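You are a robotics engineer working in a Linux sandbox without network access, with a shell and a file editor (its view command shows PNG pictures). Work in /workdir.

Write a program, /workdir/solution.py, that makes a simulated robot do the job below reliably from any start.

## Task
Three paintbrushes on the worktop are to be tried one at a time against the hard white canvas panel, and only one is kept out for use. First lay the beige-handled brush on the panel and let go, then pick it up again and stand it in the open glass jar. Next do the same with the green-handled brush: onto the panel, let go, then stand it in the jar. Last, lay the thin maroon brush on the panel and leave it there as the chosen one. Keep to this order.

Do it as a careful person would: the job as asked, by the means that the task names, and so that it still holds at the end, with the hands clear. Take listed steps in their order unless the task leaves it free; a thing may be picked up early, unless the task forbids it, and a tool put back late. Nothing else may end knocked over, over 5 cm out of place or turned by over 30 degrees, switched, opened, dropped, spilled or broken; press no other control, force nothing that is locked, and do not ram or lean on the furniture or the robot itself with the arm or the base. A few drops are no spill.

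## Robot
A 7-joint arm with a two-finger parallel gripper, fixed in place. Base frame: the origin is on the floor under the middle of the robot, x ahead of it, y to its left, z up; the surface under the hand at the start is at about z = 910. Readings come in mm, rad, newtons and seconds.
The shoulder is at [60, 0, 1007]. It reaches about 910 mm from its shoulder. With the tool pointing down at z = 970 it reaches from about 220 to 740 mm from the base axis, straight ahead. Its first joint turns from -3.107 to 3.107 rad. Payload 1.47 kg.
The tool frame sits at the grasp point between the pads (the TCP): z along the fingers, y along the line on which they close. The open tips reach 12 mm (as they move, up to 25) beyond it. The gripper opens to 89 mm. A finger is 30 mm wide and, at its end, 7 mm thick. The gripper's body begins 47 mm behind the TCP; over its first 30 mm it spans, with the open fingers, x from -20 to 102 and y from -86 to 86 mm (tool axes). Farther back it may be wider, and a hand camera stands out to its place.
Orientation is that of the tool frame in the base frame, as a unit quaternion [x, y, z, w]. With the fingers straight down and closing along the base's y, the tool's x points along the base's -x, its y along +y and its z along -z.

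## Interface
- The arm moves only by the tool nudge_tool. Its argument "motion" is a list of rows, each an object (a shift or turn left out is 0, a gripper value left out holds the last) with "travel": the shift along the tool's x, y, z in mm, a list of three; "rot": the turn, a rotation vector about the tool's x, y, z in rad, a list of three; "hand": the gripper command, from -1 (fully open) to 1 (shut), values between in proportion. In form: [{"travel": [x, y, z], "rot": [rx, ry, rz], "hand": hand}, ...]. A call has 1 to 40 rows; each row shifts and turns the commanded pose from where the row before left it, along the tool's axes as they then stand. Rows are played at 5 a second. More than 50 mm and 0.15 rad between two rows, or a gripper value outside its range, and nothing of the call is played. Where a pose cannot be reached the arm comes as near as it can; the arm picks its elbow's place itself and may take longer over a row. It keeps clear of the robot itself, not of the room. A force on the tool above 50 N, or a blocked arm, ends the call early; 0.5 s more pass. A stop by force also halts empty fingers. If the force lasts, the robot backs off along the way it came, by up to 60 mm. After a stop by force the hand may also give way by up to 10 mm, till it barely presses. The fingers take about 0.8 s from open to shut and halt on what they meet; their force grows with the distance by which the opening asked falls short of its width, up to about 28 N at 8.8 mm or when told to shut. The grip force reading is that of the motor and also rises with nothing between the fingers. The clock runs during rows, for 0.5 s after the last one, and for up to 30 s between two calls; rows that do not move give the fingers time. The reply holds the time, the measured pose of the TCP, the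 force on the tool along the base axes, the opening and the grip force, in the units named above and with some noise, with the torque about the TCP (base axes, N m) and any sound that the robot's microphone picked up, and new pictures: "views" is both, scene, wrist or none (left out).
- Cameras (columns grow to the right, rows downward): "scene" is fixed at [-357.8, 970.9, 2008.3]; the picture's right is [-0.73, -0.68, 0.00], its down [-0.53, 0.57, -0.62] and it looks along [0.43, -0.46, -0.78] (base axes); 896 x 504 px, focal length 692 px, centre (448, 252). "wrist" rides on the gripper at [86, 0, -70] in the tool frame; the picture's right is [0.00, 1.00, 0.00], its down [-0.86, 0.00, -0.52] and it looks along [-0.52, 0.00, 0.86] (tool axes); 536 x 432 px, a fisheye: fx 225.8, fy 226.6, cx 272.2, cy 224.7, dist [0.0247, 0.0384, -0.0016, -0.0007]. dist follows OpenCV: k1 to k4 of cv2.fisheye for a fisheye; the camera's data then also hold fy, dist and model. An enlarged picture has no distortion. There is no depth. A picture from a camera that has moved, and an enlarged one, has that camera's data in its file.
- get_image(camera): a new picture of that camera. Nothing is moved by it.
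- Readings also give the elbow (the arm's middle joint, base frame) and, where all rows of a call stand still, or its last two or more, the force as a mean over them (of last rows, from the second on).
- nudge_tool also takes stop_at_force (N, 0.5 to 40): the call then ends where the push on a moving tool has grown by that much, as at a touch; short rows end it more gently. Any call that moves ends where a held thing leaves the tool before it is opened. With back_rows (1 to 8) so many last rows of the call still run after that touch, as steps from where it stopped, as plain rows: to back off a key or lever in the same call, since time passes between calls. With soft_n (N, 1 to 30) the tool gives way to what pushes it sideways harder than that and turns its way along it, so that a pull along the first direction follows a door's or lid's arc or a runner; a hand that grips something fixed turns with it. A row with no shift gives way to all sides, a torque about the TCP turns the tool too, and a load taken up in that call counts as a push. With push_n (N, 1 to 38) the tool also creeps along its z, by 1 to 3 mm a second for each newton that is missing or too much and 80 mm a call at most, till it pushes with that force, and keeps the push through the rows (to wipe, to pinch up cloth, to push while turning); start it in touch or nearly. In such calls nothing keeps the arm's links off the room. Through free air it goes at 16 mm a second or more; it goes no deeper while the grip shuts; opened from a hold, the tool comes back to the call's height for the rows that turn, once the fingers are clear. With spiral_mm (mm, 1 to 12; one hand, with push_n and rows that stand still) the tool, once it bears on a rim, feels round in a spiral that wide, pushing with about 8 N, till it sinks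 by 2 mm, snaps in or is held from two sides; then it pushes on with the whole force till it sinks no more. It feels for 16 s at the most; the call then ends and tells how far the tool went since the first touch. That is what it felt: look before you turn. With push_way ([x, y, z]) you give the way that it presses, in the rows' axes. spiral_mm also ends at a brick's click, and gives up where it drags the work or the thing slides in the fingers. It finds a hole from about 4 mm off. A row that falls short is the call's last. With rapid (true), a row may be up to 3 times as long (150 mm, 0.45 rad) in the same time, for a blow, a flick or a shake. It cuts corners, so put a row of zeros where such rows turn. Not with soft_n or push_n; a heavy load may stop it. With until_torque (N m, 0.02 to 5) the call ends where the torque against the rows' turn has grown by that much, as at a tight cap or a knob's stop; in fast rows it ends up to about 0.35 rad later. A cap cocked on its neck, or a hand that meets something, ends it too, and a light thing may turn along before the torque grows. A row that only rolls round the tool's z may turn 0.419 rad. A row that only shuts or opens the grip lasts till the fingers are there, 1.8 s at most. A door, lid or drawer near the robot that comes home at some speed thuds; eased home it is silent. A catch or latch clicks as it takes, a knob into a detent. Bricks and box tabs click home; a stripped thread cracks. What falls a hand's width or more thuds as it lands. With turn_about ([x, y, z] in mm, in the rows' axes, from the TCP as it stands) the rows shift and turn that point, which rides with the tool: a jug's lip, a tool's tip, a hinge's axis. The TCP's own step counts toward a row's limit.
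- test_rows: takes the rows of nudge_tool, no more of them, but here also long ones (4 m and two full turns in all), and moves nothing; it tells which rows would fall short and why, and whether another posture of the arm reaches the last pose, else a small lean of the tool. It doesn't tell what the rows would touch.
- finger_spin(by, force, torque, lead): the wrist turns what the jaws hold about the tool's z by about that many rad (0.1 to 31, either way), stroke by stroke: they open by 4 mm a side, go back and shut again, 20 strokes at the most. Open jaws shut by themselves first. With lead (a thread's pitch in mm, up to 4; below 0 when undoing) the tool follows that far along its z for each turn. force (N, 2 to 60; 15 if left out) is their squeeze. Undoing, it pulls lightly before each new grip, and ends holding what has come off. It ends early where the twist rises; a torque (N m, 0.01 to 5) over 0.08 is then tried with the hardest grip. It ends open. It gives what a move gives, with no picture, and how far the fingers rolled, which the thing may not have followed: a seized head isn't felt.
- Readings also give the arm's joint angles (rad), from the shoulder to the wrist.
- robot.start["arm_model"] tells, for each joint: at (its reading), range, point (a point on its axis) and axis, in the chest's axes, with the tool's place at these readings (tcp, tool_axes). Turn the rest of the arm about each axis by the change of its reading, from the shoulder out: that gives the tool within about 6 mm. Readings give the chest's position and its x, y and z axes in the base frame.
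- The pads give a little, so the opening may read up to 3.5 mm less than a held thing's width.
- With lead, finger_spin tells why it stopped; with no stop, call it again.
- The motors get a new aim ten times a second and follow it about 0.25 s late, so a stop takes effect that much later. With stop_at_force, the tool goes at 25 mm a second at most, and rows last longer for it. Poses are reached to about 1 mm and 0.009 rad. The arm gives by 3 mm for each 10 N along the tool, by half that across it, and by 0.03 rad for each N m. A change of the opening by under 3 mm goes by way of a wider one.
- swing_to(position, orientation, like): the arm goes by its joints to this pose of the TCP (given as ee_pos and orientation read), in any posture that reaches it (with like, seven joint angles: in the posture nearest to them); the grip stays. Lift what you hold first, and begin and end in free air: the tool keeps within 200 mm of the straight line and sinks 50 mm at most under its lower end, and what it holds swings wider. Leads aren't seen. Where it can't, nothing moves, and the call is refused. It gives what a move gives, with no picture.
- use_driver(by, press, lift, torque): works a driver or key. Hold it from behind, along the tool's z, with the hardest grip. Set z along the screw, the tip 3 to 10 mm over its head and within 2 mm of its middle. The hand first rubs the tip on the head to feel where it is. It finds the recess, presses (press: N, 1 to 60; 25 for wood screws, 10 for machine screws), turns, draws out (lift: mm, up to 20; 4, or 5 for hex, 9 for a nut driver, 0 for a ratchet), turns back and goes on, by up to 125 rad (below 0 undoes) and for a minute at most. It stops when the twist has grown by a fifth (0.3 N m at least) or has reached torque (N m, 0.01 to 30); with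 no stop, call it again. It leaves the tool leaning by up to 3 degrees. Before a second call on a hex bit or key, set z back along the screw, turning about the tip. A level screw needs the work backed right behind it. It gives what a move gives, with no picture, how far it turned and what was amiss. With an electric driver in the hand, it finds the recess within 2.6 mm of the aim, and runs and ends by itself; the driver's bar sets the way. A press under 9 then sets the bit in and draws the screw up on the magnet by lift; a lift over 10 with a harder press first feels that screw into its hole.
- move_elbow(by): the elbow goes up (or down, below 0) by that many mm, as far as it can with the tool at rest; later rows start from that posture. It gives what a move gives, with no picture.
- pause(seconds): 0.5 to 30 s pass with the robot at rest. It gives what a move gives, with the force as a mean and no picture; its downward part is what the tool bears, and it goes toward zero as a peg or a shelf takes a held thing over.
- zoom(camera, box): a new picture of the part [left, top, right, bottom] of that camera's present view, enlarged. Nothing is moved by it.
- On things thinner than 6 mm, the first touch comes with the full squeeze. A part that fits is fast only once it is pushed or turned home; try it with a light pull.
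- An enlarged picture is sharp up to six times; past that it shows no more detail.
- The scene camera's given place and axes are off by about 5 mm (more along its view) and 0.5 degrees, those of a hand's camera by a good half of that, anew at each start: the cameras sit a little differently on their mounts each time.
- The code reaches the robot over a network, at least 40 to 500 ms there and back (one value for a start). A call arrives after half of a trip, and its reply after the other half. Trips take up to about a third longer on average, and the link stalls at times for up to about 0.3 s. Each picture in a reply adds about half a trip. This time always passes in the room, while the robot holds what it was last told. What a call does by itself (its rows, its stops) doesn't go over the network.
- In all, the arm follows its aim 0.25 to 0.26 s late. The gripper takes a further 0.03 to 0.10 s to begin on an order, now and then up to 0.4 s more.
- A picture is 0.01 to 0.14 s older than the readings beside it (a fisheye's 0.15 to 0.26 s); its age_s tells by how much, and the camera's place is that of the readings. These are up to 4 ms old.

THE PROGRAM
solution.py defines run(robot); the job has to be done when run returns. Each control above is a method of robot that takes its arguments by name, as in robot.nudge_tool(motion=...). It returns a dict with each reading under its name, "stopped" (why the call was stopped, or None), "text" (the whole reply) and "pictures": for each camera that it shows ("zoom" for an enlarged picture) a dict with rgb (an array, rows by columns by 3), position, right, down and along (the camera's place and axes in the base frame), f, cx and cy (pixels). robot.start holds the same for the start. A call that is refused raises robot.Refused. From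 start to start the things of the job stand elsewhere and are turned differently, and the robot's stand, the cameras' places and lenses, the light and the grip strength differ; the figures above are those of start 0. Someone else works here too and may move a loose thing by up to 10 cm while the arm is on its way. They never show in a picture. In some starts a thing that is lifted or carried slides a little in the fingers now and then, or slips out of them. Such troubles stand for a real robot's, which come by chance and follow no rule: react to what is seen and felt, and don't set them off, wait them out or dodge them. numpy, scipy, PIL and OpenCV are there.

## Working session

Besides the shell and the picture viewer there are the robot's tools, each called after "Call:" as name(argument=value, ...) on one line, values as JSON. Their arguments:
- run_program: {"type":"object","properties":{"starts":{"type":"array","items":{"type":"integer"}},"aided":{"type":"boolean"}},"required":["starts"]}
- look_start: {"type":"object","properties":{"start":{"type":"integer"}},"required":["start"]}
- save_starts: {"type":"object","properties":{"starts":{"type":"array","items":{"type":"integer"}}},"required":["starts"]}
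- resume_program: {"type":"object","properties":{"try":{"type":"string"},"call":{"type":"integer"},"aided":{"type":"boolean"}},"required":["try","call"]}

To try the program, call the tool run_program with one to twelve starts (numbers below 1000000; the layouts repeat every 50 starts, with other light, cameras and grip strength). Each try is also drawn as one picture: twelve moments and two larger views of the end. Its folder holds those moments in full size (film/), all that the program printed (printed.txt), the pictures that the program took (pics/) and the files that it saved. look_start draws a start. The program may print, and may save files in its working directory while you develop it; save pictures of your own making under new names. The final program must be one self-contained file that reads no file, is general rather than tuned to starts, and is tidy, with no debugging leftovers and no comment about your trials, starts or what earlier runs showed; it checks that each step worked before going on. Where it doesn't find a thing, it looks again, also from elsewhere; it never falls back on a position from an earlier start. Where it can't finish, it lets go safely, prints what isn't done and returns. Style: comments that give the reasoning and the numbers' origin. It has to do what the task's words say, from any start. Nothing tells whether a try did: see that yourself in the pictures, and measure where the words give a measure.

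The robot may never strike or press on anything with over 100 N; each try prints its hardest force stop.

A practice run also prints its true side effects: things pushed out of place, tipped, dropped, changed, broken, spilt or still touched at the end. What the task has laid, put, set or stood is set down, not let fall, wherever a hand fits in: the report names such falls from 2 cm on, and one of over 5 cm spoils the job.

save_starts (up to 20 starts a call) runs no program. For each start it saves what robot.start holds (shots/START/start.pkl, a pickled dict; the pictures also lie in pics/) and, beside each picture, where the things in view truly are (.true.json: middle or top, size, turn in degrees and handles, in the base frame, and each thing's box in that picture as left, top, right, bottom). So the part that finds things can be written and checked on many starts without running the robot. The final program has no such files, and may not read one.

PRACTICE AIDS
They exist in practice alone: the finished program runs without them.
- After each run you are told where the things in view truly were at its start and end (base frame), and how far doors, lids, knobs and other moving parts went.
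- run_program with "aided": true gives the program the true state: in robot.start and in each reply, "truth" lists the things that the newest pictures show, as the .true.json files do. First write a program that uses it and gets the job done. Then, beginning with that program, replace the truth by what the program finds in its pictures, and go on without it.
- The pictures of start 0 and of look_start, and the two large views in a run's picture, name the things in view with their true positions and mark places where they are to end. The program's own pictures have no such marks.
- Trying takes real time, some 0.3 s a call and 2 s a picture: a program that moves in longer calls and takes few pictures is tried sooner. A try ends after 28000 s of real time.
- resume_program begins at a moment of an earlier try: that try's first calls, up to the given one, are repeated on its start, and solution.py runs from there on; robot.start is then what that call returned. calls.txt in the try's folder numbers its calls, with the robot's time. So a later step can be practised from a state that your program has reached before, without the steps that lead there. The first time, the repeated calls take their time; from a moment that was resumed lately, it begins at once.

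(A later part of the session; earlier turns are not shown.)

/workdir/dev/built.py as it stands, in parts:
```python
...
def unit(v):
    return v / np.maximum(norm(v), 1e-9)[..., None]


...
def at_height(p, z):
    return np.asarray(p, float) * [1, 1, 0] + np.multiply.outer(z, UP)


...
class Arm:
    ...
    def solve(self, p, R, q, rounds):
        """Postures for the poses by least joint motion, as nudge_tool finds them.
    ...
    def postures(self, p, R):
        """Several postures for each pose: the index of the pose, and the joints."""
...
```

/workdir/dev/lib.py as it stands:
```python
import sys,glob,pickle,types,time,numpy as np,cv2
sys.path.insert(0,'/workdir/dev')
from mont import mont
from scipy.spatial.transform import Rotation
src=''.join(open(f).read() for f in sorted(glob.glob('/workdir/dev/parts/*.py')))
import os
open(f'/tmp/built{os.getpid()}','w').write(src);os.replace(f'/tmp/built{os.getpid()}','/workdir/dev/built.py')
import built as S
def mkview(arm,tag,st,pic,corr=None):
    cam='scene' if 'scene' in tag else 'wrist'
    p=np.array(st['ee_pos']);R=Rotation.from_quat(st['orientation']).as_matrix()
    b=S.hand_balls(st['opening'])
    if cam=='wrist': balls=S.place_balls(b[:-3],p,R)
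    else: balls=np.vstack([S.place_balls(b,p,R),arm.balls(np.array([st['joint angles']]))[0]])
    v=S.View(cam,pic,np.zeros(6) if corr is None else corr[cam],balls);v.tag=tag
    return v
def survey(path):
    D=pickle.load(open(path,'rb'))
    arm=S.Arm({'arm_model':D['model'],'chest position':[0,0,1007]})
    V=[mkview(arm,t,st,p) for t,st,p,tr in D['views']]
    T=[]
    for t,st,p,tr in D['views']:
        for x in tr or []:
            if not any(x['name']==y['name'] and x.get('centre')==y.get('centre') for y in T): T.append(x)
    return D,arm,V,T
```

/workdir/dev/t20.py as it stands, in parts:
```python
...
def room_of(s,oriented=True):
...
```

Call:
run_program(starts=[39,89])

```text
start 39: the program ran to its end; ended at 359 s after 275 calls; force stops 0; side effects: none; picture: runs/021_start39/film.png
truly, at the start (base frame, mm): flat paintbrush middle [22.0, 552.0, 917.0], turned 127.0 degrees; small canvas panel middle [245.0, 340.0, 912.0], turned -42.0 degrees; brush jar top [307.0, 542.0, 914.0], turned -107.0 degrees; flat paintbrush middle [156.0, 556.0, 917.0], turned 143.0 degrees; short maroon paintbrush middle [396.0, 397.0, 914.0], turned 131.0 degrees; rubber stamp middle [391.0, 144.0, 949.0], turned -45.0 degrees; green paint pump head middle [534.0, 423.0, 1095.0], slid to -0.0 (shut 0.0, open 20.0); ink pad middle [479.0, 239.0, 918.0], turned -45.0 degrees; green paint pump middle [549.0, 438.0, 988.0], turned -45.0 degrees; glass jar middle [307.0, 542.0, 961.0], turned -107.0 degrees; top sink unit drawer middle [324.0, 418.0, 787.0], slid to 0.0 (shut 0.0, open 475.0); mixing cup middle [497.0, 564.0, 936.0], turned 135.0 degrees; mixing cup middle [386.0, 601.0, 936.0], turned 135.0 degrees
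truly, at the end (base frame, mm): flat paintbrush middle [314.0, 563.0, 1023.0], turned 74.0 degrees; small canvas panel middle [244.0, 342.0, 912.0], turned -42.0 degrees; brush jar top [307.0, 542.0, 914.0], turned -107.0 degrees; flat paintbrush middle [301.0, 563.0, 1025.0], turned 80.0 degrees; short maroon paintbrush middle [247.0, 341.0, 918.0], turned -168.0 degrees; glass jar middle [307.0, 542.0, 961.0], turned -107.0 degrees; green paint pump head middle [534.0, 423.0, 1095.0], slid to -0.0 (shut 0.0, open 20.0); rubber stamp middle [391.0, 144.0, 949.0], turned -45.0 degrees; water mister trigger middle [352.0, 706.0, 1090.0], turned to -0.0 degrees (shut 0.0, open 20.0); water mister middle [334.0, 681.0, 1022.0], turned -125.0 degrees; mixing cup middle [386.0, 601.0, 936.0], turned 135.0 degrees; ink pad middle [479.0, 239.0, 918.0], turned -45.0 degrees; green paint pump middle [549.0, 438.0, 988.0], turned -45.0 degrees; top sink unit drawer middle [324.0, 418.0, 787.0], slid to 0.0 (shut 0.0, open 475.0)
truly, parts that move: green paint pump head slides from 0 (shut) to 20 (open) mm: -0 at the start, -0 to -0 on the way, -0 at the end; top sink unit drawer slides from 0 (shut) to 475 (open) mm: 0 at the start, 0 to 0 on the way, 0 at the end; water mister trigger turns from 0 (shut) to 20 (open) degrees: -0 at the start, -0 to -0 on the way, -0 at the end; second sink unit drawer slides from 0 (shut) to 475 (open) mm: 0 at the start, 0 to 0 on the way, 0 at the end
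Done: two brushes stand in the jar, the maroon one lies on the panel.

start 89: the program ran to its end; ended at 372 s after 273 calls; force stops 0; side effects: none; picture: runs/021_start89/film.png
truly, at the start (base frame, mm): flat paintbrush middle [22.0, 552.0, 917.0], turned 127.0 degrees; small canvas panel middle [245.0, 340.0, 912.0], turned -42.0 degrees; brush jar top [307.0, 542.0, 914.0], turned -107.0 degrees; flat paintbrush middle [156.0, 556.0, 917.0], turned 143.0 degrees; short maroon paintbrush middle [396.0, 397.0, 914.0], turned 131.0 degrees; green paint pump head middle [534.0, 423.0, 1095.0], slid to -0.0 (shut 0.0, open 20.0); rubber stamp middle [391.0, 144.0, 949.0], turned -45.0 degrees; ink pad middle [479.0, 239.0, 918.0], turned -45.0 degrees; green paint pump middle [549.0, 438.0, 988.0], turned -45.0 degrees; glass jar middle [307.0, 542.0, 961.0], turned -107.0 degrees; mixing cup middle [497.0, 564.0, 936.0], turned 135.0 degrees
truly, at the end (base frame, mm): flat paintbrush middle [303.0, 563.0, 1023.0], turned 101.0 degrees; small canvas panel middle [250.0, 340.0, 912.0], turned -43.0 degrees; brush jar top [307.0, 542.0, 914.0], turned -107.0 degrees; flat paintbrush middle [292.0, 557.0, 1025.0], turned 106.0 degrees; short maroon paintbrush middle [252.0, 340.0, 918.0], turned 83.0 degrees; glass jar middle [307.0, 542.0, 961.0], turned -107.0 degrees; green paint pump head middle [534.0, 423.0, 1095.0], slid to -0.0 (shut 0.0, open 20.0); rubber stamp middle [391.0, 144.0, 949.0], turned -45.0 degrees; water mister trigger middle [352.0, 706.0, 1090.0], turned to -0.0 degrees (shut 0.0, open 20.0); water mister middle [334.0, 681.0, 1022.0], turned -125.0 degrees; ink pad middle [479.0, 239.0, 918.0], turned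 -45.0 degrees; mixing cup middle [386.0, 601.0, 936.0], turned 135.0 degrees; green paint pump middle [549.0, 438.0, 988.0], turned -45.0 degrees; top sink unit drawer middle [324.0, 418.0, 787.0], slid to 0.0 (shut 0.0, open 475.0)
truly, parts that move: green paint pump head slides from 0 (shut) to 20 (open) mm: -0 at the start, -0 to -0 on the way, -0 at the end; water mister trigger turns from 0 (shut) to 20 (open) degrees: -0 at the start, -0 to -0 on the way, -0 at the end; top sink unit drawer slides from 0 (shut) to 475 (open) mm: 0 at the start, 0 to 0 on the way, 0 at the end; second sink unit drawer slides from 0 (shut) to 475 (open) mm: 0 at the start, 0 to 0 on the way, 0 at the end
Done: two brushes stand in the jar, the maroon one lies on the panel.
```

Call:
run_program(starts=[40,41,42,43,44,45,46,47,48,49])

```text
start 40: the program ran to its end; ended at 381 s after 281 calls; force stops 0; side effects: none; picture: runs/022_start40/film.png
truly, at the start (base frame, mm): flat paintbrush middle [380.0, 195.0, 917.0], turned 112.0 degrees; small canvas panel middle [578.0, 7.0, 912.0], turned 133.0 degrees; brush jar top [518.0, 646.0, 914.0], turned 155.0 degrees; flat paintbrush middle [431.0, 326.0, 917.0], turned 140.0 degrees; short maroon paintbrush middle [641.0, 157.0, 914.0], turned -51.0 degrees; rubber stamp middle [674.0, -139.0, 949.0], turned -45.0 degrees; ink pad middle [762.0, -44.0, 918.0], turned -45.0 degrees
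truly, at the end (base frame, mm): flat paintbrush middle [527.0, 666.0, 1023.0], turned 65.0 degrees; small canvas panel middle [579.0, 7.0, 912.0], turned 133.0 degrees; brush jar top [518.0, 646.0, 914.0], turned 155.0 degrees; flat paintbrush middle [515.0, 624.0, 1025.0], turned -124.0 degrees; short maroon paintbrush middle [578.0, 5.0, 918.0], turned 8.0 degrees; water mister trigger middle [635.0, 423.0, 1090.0], turned to -0.0 degrees (shut 0.0, open 20.0); water mister middle [617.0, 398.0, 1022.0], turned -125.0 degrees
truly, parts that move: green paint pump head slides from 0 (shut) to 20 (open) mm: -0 at the start, -0 to -0 on the way, -0 at the end; water mister trigger turns from 0 (shut) to 20 (open) degrees: -0 at the start, -0 to -0 on the way, -0 at the end; top sink unit drawer slides from 0 (shut) to 475 (open) mm: 0 at the start, 0 to 0 on the way, 0 at the end; tap spout turns from 0 (shut) to 60 (open) degrees: 0 at the start, 0 to 0 on the way, 0 at the end; tap lever turns from 0 (shut) to 40 (open) degrees: -0 at the start, -0 to -0 on the way, -0 at the end
Done: two brushes stand in the jar, the maroon one lies on the panel.

start 41: the program ran to its end; ended at 393 s after 273 calls; force stops 0; side effects: none; picture: runs/022_start41/film.png
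truly, at the start (base frame, mm): flat paintbrush middle [123.0, 513.0, 917.0], turned 135.0 degrees; small canvas panel middle [312.0, 329.0, 912.0], turned 18.0 degrees; brush jar top [414.0, 624.0, 914.0], turned -164.0 degrees; flat paintbrush middle [147.0, 586.0, 917.0], turned 132.0 degrees; short maroon paintbrush middle [408.0, 524.0, 914.0], turned 138.0 degrees; rubber stamp middle [462.0, 214.0, 949.0], turned -45.0 degrees; ink pad middle [550.0, 310.0, 918.0], turned -45.0 degrees; green paint pump head middle [676.0, 423.0, 1095.0], slid to -0.0 (shut 0.0, open 20.0)
truly, at the end (base frame, mm): flat paintbrush middle [409.0, 645.0, 1023.0], turned 110.0 degrees; small canvas panel middle [314.0, 332.0, 912.0], turned 18.0 degrees; brush jar top [414.0, 624.0, 914.0], turned -165.0 degrees; flat paintbrush middle [398.0, 638.0, 1025.0], turned 115.0 degrees; short maroon paintbrush middle [316.0, 329.0, 918.0], turned 143.0 degrees; glass jar middle [414.0, 624.0, 961.0], turned -165.0 degrees; rubber stamp middle [462.0, 214.0, 949.0], turned -45.0 degrees; ink pad middle [550.0, 310.0, 918.0], turned -45.0 degrees; green paint pump head middle [676.0, 423.0, 1095.0], slid to -0.0 (shut 0.0, open 20.0); mixing cup middle [528.0, 600.0, 936.0], turned 135.0 degrees; water mister trigger middle [423.0, 777.0, 1090.0], turned to -0.0 degrees (shut 0.0, open 20.0); water mister middle [405.0, 752.0, 1022.0], turned -125.0 degrees; top sink unit drawer middle [395.0, 489.0, 787.0], slid to 0.0 (shut 0.0, open 475.0)
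truly, parts that move: green paint pump head slides from 0 (shut) to 20 (open) mm: -0 at the start, -0 to -0 on the way, -0 at the end; water mister trigger turns from 0 (shut) to 20 (open) degrees: -0 at the start, -0 to -0 on the way, -0 at the end; top sink unit drawer slides from 0 (shut) to 475 (open) mm: 0 at the start, 0 to 0 on the way, 0 at the end; second sink unit drawer slides from 0 (shut) to 475 (open) mm: 0 at the start, 0 to 0 on the way, 0 at the end
Done: two brushes stand in the jar, the maroon one lies on the panel.

start 42: the program ran to its end; ended at 365 s after 273 calls; force stops 0; side effects: none; picture: runs/022_start42/film.png
truly, at the start (base frame, mm): flat paintbrush middle [105.0, 488.0, 917.0], turned 69.0 degrees; small canvas panel middle [342.0, 262.0, 912.0], turned 145.0 degrees; brush jar top [151.0, 746.0, 914.0], turned -40.0 degrees; flat paintbrush middle [210.0, 592.0, 917.0], turned 135.0 degrees; short maroon paintbrush middle [486.0, 460.0, 914.0], turned -179.0 degrees; water mister middle [405.0, 681.0, 1022.0], turned -125.0 degrees; water mister trigger middle [423.0, 706.0, 1090.0], turned to -0.0 degrees (shut 0.0, open 20.0); glass jar middle [151.0, 746.0, 961.0], turned -40.0 degrees; top sink unit drawer middle [395.0, 418.0, 787.0], slid to 0.0 (shut 0.0, open 475.0)
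truly, at the end (base frame, mm): flat paintbrush middle [140.0, 765.0, 1023.0], turned 129.0 degrees; small canvas panel middle [343.0, 264.0, 912.0], turned 145.0 degrees; brush jar top [151.0, 746.0, 914.0], turned -40.0 degrees; flat paintbrush middle [131.0, 755.0, 1024.0], turned 135.0 degrees; short maroon paintbrush middle [342.0, 260.0, 918.0], turned 91.0 degrees; water mister trigger middle [423.0, 706.0, 1090.0], turned to -0.0 degrees (shut 0.0, open 20.0); water mister middle [405.0, 681.0, 1022.0], turned -125.0 degrees; glass jar middle [151.0, 746.0, 961.0], turned -40.0 degrees
truly, parts that move: water mister trigger turns from 0 (shut) to 20 (open) degrees: -0 at the start, -0 to -0 on the way, -0 at the end; top sink unit drawer slides from 0 (shut) to 475 (open) mm: 0 at the start, 0 to 0 on the way, 0 at the end; green paint pump head slides from 0 (shut) to 20 (open) mm: -0 at the start, -0 to -0 on the way, -0 at the end; second sink unit drawer slides from 0 (shut) to 475 (open) mm: 0 at the start, 0 to 0 on the way, 0 at the end; tap spout turns from 0 (shut) to 60 (open) degrees: 0 at the start, 0 to 0 on the way, 0 at the end; tap lever turns from 0 (shut) to 40 (open) degrees: -0 at the start, -0 to -0 on the way, -0 at the end
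Done: two brushes stand in the jar, the maroon one lies on the panel.

start 43: the program ran to its end; ended at 489 s after 274 calls; force stops 0; side effects: none; picture: runs/022_start43/film.png
truly, at the start (base frame, mm): flat paintbrush middle [31.0, 555.0, 917.0], turned 125.0 degrees; small canvas panel middle [299.0, 327.0, 912.0], turned -114.0 degrees; brush jar top [317.0, 669.0, 914.0], turned 113.0 degrees; flat paintbrush middle [195.0, 561.0, 917.0], turned -37.0 degrees; short maroon paintbrush middle [432.0, 451.0, 914.0], turned 172.0 degrees; rubber stamp middle [497.0, 179.0, 949.0], turned -45.0 degrees; ink pad middle [585.0, 274.0, 918.0], turned -45.0 degrees
truly, at the end (base frame, mm): flat paintbrush middle [303.0, 686.0, 1023.0], turned 136.0 degrees; small canvas panel middle [294.0, 327.0, 912.0], turned -113.0 degrees; brush jar top [317.0, 669.0, 914.0], turned 113.0 degrees; flat paintbrush middle [335.0, 656.0, 1024.0], turned -14.0 degrees; short maroon paintbrush middle [294.0, 323.0, 918.0], turned 122.0 degrees; glass jar middle [317.0, 669.0, 961.0], turned 113.0 degrees; water mister trigger middle [458.0, 741.0, 1090.0], turned to -0.0 degrees (shut 0.0, open 20.0); water mister middle [441.0, 716.0, 1022.0], turned -125.0 degrees; mixing cup middle [501.0, 628.0, 936.0], turned 135.0 degrees; green paint pump head middle [648.0, 450.0, 1095.0], slid to -0.0 (shut 0.0, open 20.0); rubber stamp middle [497.0, 179.0, 949.0], turned -45.0 degrees
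truly, parts that move: green paint pump head slides from 0 (shut) to 20 (open) mm: -0 at the start, -0 to -0 on the way, -0 at the end; top sink unit drawer slides from 0 (shut) to 475 (open) mm: 0 at the start, 0 to 0 on the way, 0 at the end; water mister trigger turns from 0 (shut) to 20 (open) degrees: -0 at the start, -0 to -0 on the way, -0 at the end; second sink unit drawer slides from 0 (shut) to 475 (open) mm: 0 at the start, 0 to 0 on the way, 0 at the end
Done: two brushes stand in the jar, the maroon one lies on the panel.

start 44: the program ran to its end; ended at 717 s after 411 calls; force stops 0; side effects: none; picture: runs/022_start44/film.png
truly, at the start (base frame, mm): flat paintbrush middle [113.0, 573.0, 917.0], turned 163.0 degrees; small canvas panel middle [328.0, 362.0, 912.0], turned -13.0 degrees; brush jar top [240.0, 752.0, 914.0], turned 36.0 degrees; flat paintbrush middle [213.0, 665.0, 917.0], turned 135.0 degrees; short maroon paintbrush middle [499.0, 596.0, 914.0], turned 149.0 degrees; rubber stamp middle [462.0, 214.0, 949.0], turned -45.0 degrees; ink pad middle [550.0, 310.0, 918.0], turned -45.0 degrees; top sink unit drawer middle [395.0, 489.0, 787.0], slid to 0.0 (shut 0.0, open 475.0); green paint pump head middle [702.0, 511.0, 1095.0], slid to -0.0 (shut 0.0, open 20.0); water mister middle [405.0, 752.0, 1022.0], turned -125.0 degrees; water mister trigger middle [423.0, 777.0, 1090.0], turned to -0.0 degrees (shut 0.0, open 20.0)
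truly, at the end (base frame, mm): flat paintbrush middle [226.0, 769.0, 1023.0], turned 128.0 degrees; small canvas panel middle [334.0, 365.0, 912.0], turned -13.0 degrees; brush jar top [240.0, 752.0, 914.0], turned 36.0 degrees; flat paintbrush middle [256.0, 737.0, 1025.0], turned -70.0 degrees; short maroon paintbrush middle [499.0, 596.0, 914.0], turned 149.0 degrees; rubber stamp middle [462.0, 214.0, 949.0], turned -45.0 degrees; ink pad middle [550.0, 310.0, 918.0], turned -45.0 degrees; green paint pump head middle [702.0, 511.0, 1095.0], slid to -0.0 (shut 0.0, open 20.0); top sink unit drawer middle [395.0, 489.0, 787.0], slid to 0.0 (shut 0.0, open 475.0); water mister middle [405.0, 752.0, 1022.0], turned -125.0 degrees; water mister trigger middle [423.0, 777.0, 1090.0], turned to -0.0 degrees (shut 0.0, open 20.0)
truly, parts that move: top sink unit drawer slides from 0 (shut) to 475 (open) mm: 0 at the start, 0 to 0 on the way, 0 at the end; green paint pump head slides from 0 (shut) to 20 (open) mm: -0 at the start, -0 to -0 on the way, -0 at the end; water mister trigger turns from 0 (shut) to 20 (open) degrees: -0 at the start, -0 to -0 on the way, -0 at the end; second sink unit drawer slides from 0 (shut) to 475 (open) mm: 0 at the start, 0 to 0 on the way, 0 at the end; tap spout turns from 0 (shut) to 60 (open) degrees: 0 at the start, 0 to 0 on the way, 0 at the end
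Setback: no free way for the arm
Setback: no free way for the arm
Setback: no free way for the arm
Setback: no free way for the arm
Setback: no free way for the arm
Setback: no free way for the arm
Not done: the maroon brush is still to be laid on the panel

start 45: the program ran to its end; ended at 758 s after 466 calls; force stops 0; side effects: none; picture: runs/022_start45/film.png
truly, at the start (base frame, mm): flat paintbrush middle [377.0, 415.0, 917.0], turned 112.0 degrees; small canvas panel middle [457.0, 64.0, 912.0], turned 126.0 degrees; flat paintbrush middle [501.0, 314.0, 917.0], turned 106.0 degrees; short maroon paintbrush middle [668.0, 139.0, 914.0], turned 92.0 degrees; rubber stamp middle [428.0, -175.0, 949.0], turned -90.0 degrees; ink pad middle [558.0, -170.0, 918.0], turned -90.0 degrees; green paint pump head middle [702.0, -135.0, 1095.0], slid to -0.0 (shut 0.0, open 20.0)
truly, at the end (base frame, mm): flat paintbrush middle [664.0, 324.0, 1023.0], turned 50.0 degrees; small canvas panel middle [460.0, 64.0, 912.0], turned 126.0 degrees; brush jar top [652.0, 305.0, 914.0], turned 153.0 degrees; flat paintbrush middle [640.0, 287.0, 1024.0], turned -143.0 degrees; short maroon paintbrush middle [459.0, 63.0, 918.0], turned 71.0 degrees; rubber stamp middle [428.0, -175.0, 949.0], turned -90.0 degrees; green paint pump head middle [702.0, -135.0, 1095.0], slid to -0.0 (shut 0.0, open 20.0); ink pad middle [558.0, -170.0, 918.0], turned -90.0 degrees; green paint pump middle [723.0, -135.0, 988.0], turned -90.0 degrees; mixing cup middle [723.0, 95.0, 936.0], turned 90.0 degrees; mixing cup middle [775.0, -10.0, 936.0], turned 90.0 degrees; top sink unit drawer middle [575.0, 67.0, 787.0], slid to 0.0 (shut 0.0, open 475.0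); glass jar middle [652.0, 305.0, 961.0], turned 153.0 degrees
truly, parts that move: green paint pump head slides from 0 (shut) to 20 (open) mm: -0 at the start, -0 to -0 on the way, -0 at the end; water mister trigger turns from 0 (shut) to 20 (open) degrees: -0 at the start, -0 to -0 on the way, -0 at the end; top sink unit drawer slides from 0 (shut) to 475 (open) mm: 0 at the start, 0 to 0 on the way, 0 at the end; second sink unit drawer slides from 0 (shut) to 475 (open) mm: 0 at the start, 0 to 0 on the way, 0 at the end
Setback: the green brush isn't seen in the jar
Setback: the green brush isn't seen in the jar
Setback: the green brush isn't seen in the jar
Setback: the green brush isn't seen in the jar
Setback: the green brush isn't seen in the jar
Setback: the green brush isn't seen in the jar
Not done: the result couldn't be confirmed

start 46: the program ran to its end; ended at 352 s after 273 calls; force stops 0; side effects: none; picture: runs/022_start46/film.png
truly, at the start (base frame, mm): flat paintbrush middle [438.0, 246.0, 917.0], turned 79.0 degrees; small canvas panel middle [491.0, -68.0, 912.0], turned -92.0 degrees; brush jar top [706.0, 136.0, 914.0], turned 101.0 degrees; flat paintbrush middle [570.0, 283.0, 917.0], turned 78.0 degrees; short maroon paintbrush middle [691.0, -96.0, 914.0], turned 105.0 degrees; rubber stamp middle [478.0, -275.0, 949.0], turned -90.0 degrees
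truly, at the end (base frame, mm): flat paintbrush middle [723.0, 151.0, 1023.0], turned 34.0 degrees; small canvas panel middle [493.0, -69.0, 912.0], turned -93.0 degrees; brush jar top [706.0, 136.0, 914.0], turned 101.0 degrees; flat paintbrush middle [728.0, 137.0, 1024.0], turned 25.0 degrees; short maroon paintbrush middle [495.0, -69.0, 918.0], turned 33.0 degrees; glass jar middle [706.0, 136.0, 961.0], turned 101.0 degrees; water mister trigger middle [848.0, 151.0, 1090.0], turned to -0.0 degrees (shut 0.0, open 20.0); water mister middle [818.0, 145.0, 1022.0], turned -170.0 degrees; rubber stamp middle [478.0, -275.0, 949.0], turned -90.0 degrees; ink pad middle [608.0, -270.0, 918.0], turned -90.0 degrees; top sink unit drawer middle [625.0, -33.0, 787.0], slid to 0.0 (shut 0.0, open 475.0); green paint pump head middle [815.0, -235.0, 1095.0], slid to -0.0 (shut 0.0, open 20.0); mixing cup middle [836.0, -5.0, 936.0], turned 90.0 degrees
truly, parts that move: water mister trigger turns from 0 (shut) to 20 (open) degrees: -0 at the start, -0 to -0 on the way, -0 at the end; tap spout turns from 0 (shut) to 60 (open) degrees: 0 at the start, 0 to 0 on the way, 0 at the end; green paint pump head slides from 0 (shut) to 20 (open) mm: -0 at the start, -0 to -0 on the way, -0 at the end; top sink unit drawer slides from 0 (shut) to 475 (open) mm: 0 at the start, 0 to 0 on the way, 0 at the end; second sink unit drawer slides from 0 (shut) to 475 (open) mm: 0 at the start, 0 to 0 on the way, 0 at the end
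Done: two brushes stand in the jar, the maroon one lies on the panel.

start 47: the program did not end by itself; ended at 38 s after 32 calls; force stops 0; side effects: none; picture: runs/022_start47/film.png
truly, at the start (base frame, mm): flat paintbrush middle [80.0, 486.0, 917.0], turned 135.0 degrees; small canvas panel middle [303.0, 313.0, 912.0], turned -135.0 degrees; brush jar top [179.0, 712.0, 914.0], turned 3.0 degrees; flat paintbrush middle [103.0, 549.0, 917.0], turned 147.0 degrees; short maroon paintbrush middle [350.0, 481.0, 914.0], turned 90.0 degrees; rubber stamp middle [426.0, 179.0, 949.0], turned -45.0 degrees; ink pad middle [515.0, 274.0, 918.0], turned -45.0 degrees; top sink unit drawer middle [359.0, 453.0, 787.0], slid to 0.0 (shut 0.0, open 475.0); glass jar middle [179.0, 712.0, 961.0], turned 3.0 degrees
truly, at the end (base frame, mm): flat paintbrush middle [80.0, 486.0, 917.0], turned 135.0 degrees; small canvas panel middle [303.0, 313.0, 912.0], turned -135.0 degrees; brush jar top [179.0, 712.0, 914.0], turned 3.0 degrees; flat paintbrush middle [103.0, 549.0, 917.0], turned 147.0 degrees; short maroon paintbrush middle [350.0, 481.0, 914.0], turned 90.0 degrees; rubber stamp middle [426.0, 179.0, 949.0], turned -45.0 degrees; ink pad middle [515.0, 274.0, 918.0], turned -45.0 degrees; green paint pump head middle [633.0, 395.0, 1095.0], slid to -0.0 (shut 0.0, open 20.0); green paint pump middle [648.0, 410.0, 988.0], turned -45.0 degrees
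truly, parts that move: top sink unit drawer slides from 0 (shut) to 475 (open) mm: 0 at the start, 0 to 0 on the way, 0 at the end; water mister trigger turns from 0 (shut) to 20 (open) degrees: -0 at the start, -0 to -0 on the way, -0 at the end; green paint pump head slides from 0 (shut) to 20 (open) mm: -0 at the start, -0 to -0 on the way, -0 at the end

start 48: the program ran to its end; ended at 403 s after 289 calls; force stops 0; side effects: none; picture: runs/022_start48/film.png
truly, at the start (base frame, mm): flat paintbrush middle [52.0, 363.0, 917.0], turned 135.0 degrees; small canvas panel middle [302.0, 192.0, 912.0], turned -158.0 degrees; brush jar top [205.0, 335.0, 914.0], turned 135.0 degrees; flat paintbrush middle [55.0, 504.0, 917.0], turned 139.0 degrees; short maroon paintbrush middle [352.0, 395.0, 914.0], turned 107.0 degrees; glass jar middle [205.0, 335.0, 961.0], turned 135.0 degrees
truly, at the end (base frame, mm): flat paintbrush middle [190.0, 352.0, 1023.0], turned 134.0 degrees; small canvas panel middle [300.0, 192.0, 912.0], turned -157.0 degrees; flat paintbrush middle [184.0, 340.0, 1025.0], turned 139.0 degrees; short maroon paintbrush middle [297.0, 194.0, 918.0], turned 80.0 degrees; glass jar middle [205.0, 335.0, 961.0], turned 135.0 degrees; green paint pump head middle [604.0, 272.0, 1095.0], slid to -0.0 (shut 0.0, open 20.0); mixing cup middle [457.0, 450.0, 936.0], turned 135.0 degrees; rubber stamp middle [462.0, 73.0, 949.0], turned -45.0 degrees; water mister trigger middle [423.0, 635.0, 1090.0], turned to -0.0 degrees (shut 0.0, open 20.0); water mister middle [405.0, 610.0, 1022.0], turned -125.0 degrees; ink pad middle [550.0, 168.0, 918.0], turned -45.0 degrees; green paint pump middle [619.0, 287.0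, 988.0], turned -45.0 degrees; mixing cup middle [568.0, 412.0, 936.0], turned 135.0 degrees
truly, parts that move: tap spout turns from 0 (shut) to 60 (open) degrees: 0 at the start, 0 to 0 on the way, 0 at the end; water mister trigger turns from 0 (shut) to 20 (open) degrees: -0 at the start, -0 to -0 on the way, -0 at the end; green paint pump head slides from 0 (shut) to 20 (open) mm: -0 at the start, -0 to -0 on the way, -0 at the end
Done: two brushes stand in the jar, the maroon one lies on the panel.

start 49: the program ran to its end; ended at 407 s after 274 calls; force stops 0; side effects: none; picture: runs/022_start49/film.png
truly, at the start (base frame, mm): flat paintbrush middle [56.0, 451.0, 917.0], turned 128.0 degrees; small canvas panel middle [289.0, 257.0, 912.0], turned 46.0 degrees; brush jar top [136.0, 735.0, 914.0], turned 78.0 degrees; flat paintbrush middle [115.0, 578.0, 917.0], turned 135.0 degrees; short maroon paintbrush middle [347.0, 388.0, 914.0], turned 139.0 degrees; glass jar middle [136.0, 735.0, 961.0], turned 78.0 degrees
truly, at the end (base frame, mm): flat paintbrush middle [119.0, 749.0, 1023.0], turned 138.0 degrees; small canvas panel middle [295.0, 258.0, 912.0], turned 45.0 degrees; brush jar top [136.0, 735.0, 914.0], turned 78.0 degrees; flat paintbrush middle [152.0, 720.0, 1025.0], turned -68.0 degrees; short maroon paintbrush middle [296.0, 258.0, 918.0], turned 98.0 degrees; glass jar middle [136.0, 735.0, 961.0], turned 78.0 degrees; water mister trigger middle [423.0, 706.0, 1090.0], turned to -0.0 degrees (shut 0.0, open 20.0); water mister middle [405.0, 681.0, 1022.0], turned -125.0 degrees; mixing cup middle [457.0, 601.0, 936.0], turned 135.0 degrees; green paint pump head middle [604.0, 423.0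, 1095.0], slid to -0.0 (shut 0.0, open 20.0)
truly, parts that move: water mister trigger turns from 0 (shut) to 20 (open) degrees: -0 at the start, -0 to -0 on the way, -0 at the end; green paint pump head slides from 0 (shut) to 20 (open) mm: -0 at the start, -0 to -0 on the way, -0 at the end; top sink unit drawer slides from 0 (shut) to 475 (open) mm: 0 at the start, 0 to 0 on the way, 0 at the end; second sink unit drawer slides from 0 (shut) to 475 (open) mm: 0 at the start, 0 to 0 on the way, 0 at the end; tap spout turns from 0 (shut) to 60 (open) degrees: 0 at the start, 0 to 0 on the way, 0 at the end; tap lever turns from 0 (shut) to 40 (open) degrees: -0 at the start, -0 to -0 on the way, -0 at the end
Done: two brushes stand in the jar, the maroon one lies on the panel.
```

```bash
cd /workdir/runs; ls 022_start47; cat 022_start47/printed.txt; tail -5 022_start47/calls.txt; ls -la --time-style=full-iso 022_start4[5-8]/calls.txt 022_start47/pics | awk '{print $7,$9}' | tail -12; free -m; nproc
```

```text
calls.txt
film
film.png
pics
printed.txt
solution.py
28 34.9 s swing_to
29 36.2 s pause
30 36.6 s get_image
31 37.3 s zoom
32 37.9 s zoom
00:00:00.000000000 030_wrist.json
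00:00:00.000000000 030_wrist.png
00:00:00.000000000 031_zoom.json
00:00:00.000000000 031_zoom.png
00:00:00.000000000 032_zoom.json
00:00:00.000000000 032_zoom.png
00:00:00.000000000 036_wrist.json
00:00:00.000000000 036_wrist.png
00:00:00.000000000 037_zoom.json
00:00:00.000000000 037_zoom.png
00:00:00.000000000 038_zoom.json
00:00:00.000000000 038_zoom.png
               total        used        free      shared  buff/cache   available
Mem:            3984         301        3766          13          81        3683
Swap:              0           0           0
2
```

```bash
cd /workdir/runs && python - <<'E'
from PIL import Image
W=Image.new('RGB',(1280,3*360))
for k,s in enumerate((44,45,47)):
    W.paste(Image.open(f'022_start{s}/film.png').convert('RGB').crop((0,620,1280,980)),(0,360*k))
W.save('/workdir/dev/m.png')
E
```

```text
(no output)
```

View /workdir/dev/m.png

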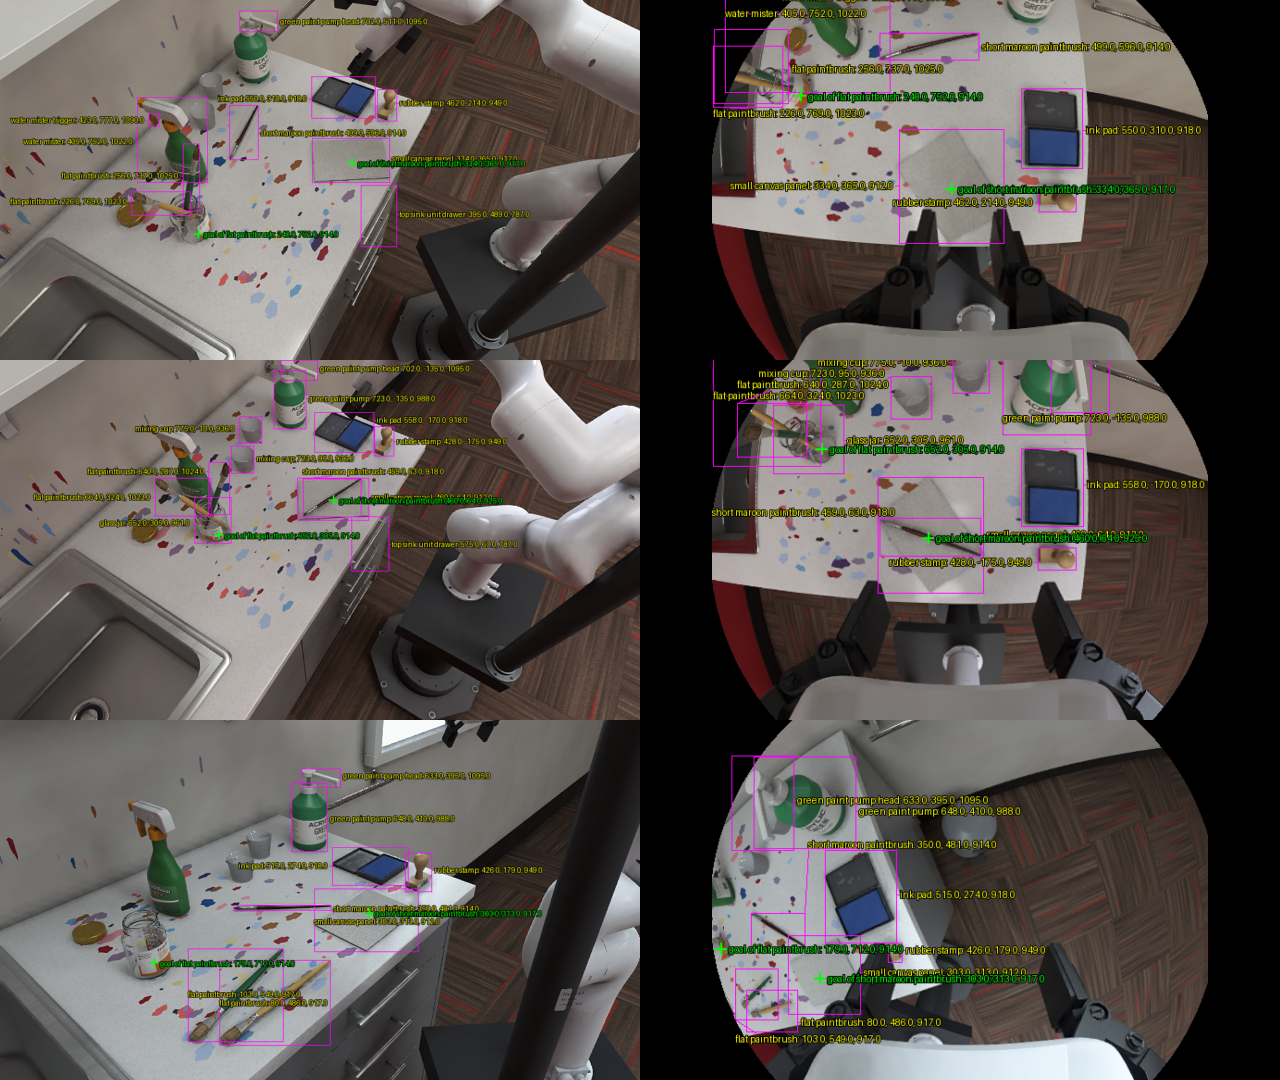

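```bash
cd /workdir/dev; export OMP_NUM_THREADS=1; cat > t55.py <<'E'
from looks import *
import t20
arm=t20.room_of(0)[1].arm;rng=np.random.default_rng(0)
out=S.unit(np.array([439,596,0.]))
for z in (935,985,1025):
  row=[]
  for roll in (0,.1,.15,.2,.25,.3,.4):
    best=(0,None)
    for side in (1,-1):
        zz=S.unit(-S.UP+roll*out);x=side*np.cross(S.UP,out);R=np.column_stack([x,np.cross(zz,x),zz])
        d=np.arange(660,820,2.);p=S.at_height(arm.shoulder,z)+d[:,None]*out
        i,q=arm.postures(p,np.tile(R,(len(d),1,1)))
        if len(i) and d[i].max()>best[0]: best=(d[i].max(),q[np.argmax(i)])
    row.append(f'{roll}:{best[0]:.0f}')
  print(z,*row,np.round(best[1],2))
# any posture at all, to the joints' very limits
for roll in (0,.1,.2):
    zz=S.unit(-S.UP+roll*out);x=np.cross(S.UP,out);R=np.column_stack([x,np.cross(zz,x),zz])
    d=np.repeat(np.arange(670,780,2.),60);p=S.at_height(arm.shoulder,935)+d[:,None]*out
    q0=rng.uniform(np.maximum(arm.low,-3),np.minimum(arm.high,3),(len(d),7))
    q,ok=arm.solve(p,np.tile(R,(len(d),1,1)),q0,150);mid=(arm.low+arm.high)/2;q=(q-mid+np.pi)%(2*np.pi)+mid-np.pi
    ok&=((q>arm.low)&(q<arm.high)).all(1);k=np.flatnonzero(ok)[-1];print(roll,d[k],np.round(q[k],2))
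E
python t55.py; sed -n 1,30p t20.py
```

```text
935 0:698 0.1:724 0.15:738 0.2:750 0.25:762 0.3:774 0.4:796 [ 0.94  1.11 -0.    0.56  0.    1.09 -1.57]
985 0:682 0.1:710 0.15:722 0.2:736 0.25:748 0.3:760 0.4:784 [ 0.94  1.03 -0.    0.55  0.    1.18 -1.57]
1025 0:666 0.1:694 0.15:708 0.2:720 0.25:734 0.3:746 0.4:770 [ 0.76  1.01  0.62  0.56 -0.57  1.28 -1.43]
0 702.0 [ 0.88  1.13  0.26  0.4  -0.23  1.63 -1.52]
0.1 728.0 [-2.16 -1.48  0.22  0.4   2.9   1.94 -1.62]
0.2 754.0 [ 0.97  1.5  -2.99  0.4   2.98  1.83 -1.6 ]
from lib import *
import json
def truth(s):
    st=pickle.load(open(f'/workdir/shots/{s}/start.pkl','rb'))
    f=(glob.glob(f'/workdir/runs/006_start{s}/views.pkl')+glob.glob(f'/workdir/runs/006_start{s+50}/views.pkl')+glob.glob(f'/workdir/runs/005_start{s}/views.pkl'))[0]
    D=pickle.load(open(f,'rb'));T=[]
    for v in D['views']:
        for x in v[3] or []:
            if not any(x['name']==y['name'] and x.get('centre')==y.get('centre') for y in T): T.append(x)
    st=dict(D['views'][0][1],pictures={'scene':D['views'][0][2],'wrist':D['views'][1][2]},arm_model=D['model'])
    return st,T
def room_of(s,oriented=True):
    st,T=truth(s);arm=S.Arm(st)
    V=[mkview(arm,c,st,st['pictures'][c]) for c in('scene','wrist')]
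    room=S.Room(arm,*S.find_front_edge(V));room.bystanders=[];flat=[]
    for x in T:
        if 'centre' not in x or 'yaw' not in x: continue
        c=np.array(x['centre']);d=S.heading(np.radians(x['yaw']));n=x['name'];cy=S.cylinder
        if n=='glass jar': room.jar=S.at_height(c,910.)
        if 'canvas' in n: room.panel=S.Pose(S.at_height(c,914.),np.cross(S.UP,d))
        if n=='flat paintbrush': flat.append(S.Pose(c,d))
        if 'maroon' in n: room.brushes[S.MAROON_BRUSH]=S.Pose(c,d)
        if n=='water mister':
            m=c+9*d
            room.bystanders+=([cy(m-o*d,28,0,120) for o in(-14,14)]+[cy(m-o*d,21,120,226) for o in(-24,-2,20,42)]) if oriented else [cy(m,44,0,226),cy(m,62,150,226)]
        if n=='green paint pump': room.bystanders+=[cy(c,54,0,200),cy(c,82,165,200)]
        if n=='rubber stamp': room.bystanders+=[cy(c,35,0,25),cy(c,20,0,80)]
        if n=='mixing cup': room.bystanders+=[cy(c,32,0,53)]
    for b,p in zip((S.BEIGE_BRUSH,S.GREEN_BRUSH),flat): room.brushes[b]=p
    return st,room
```

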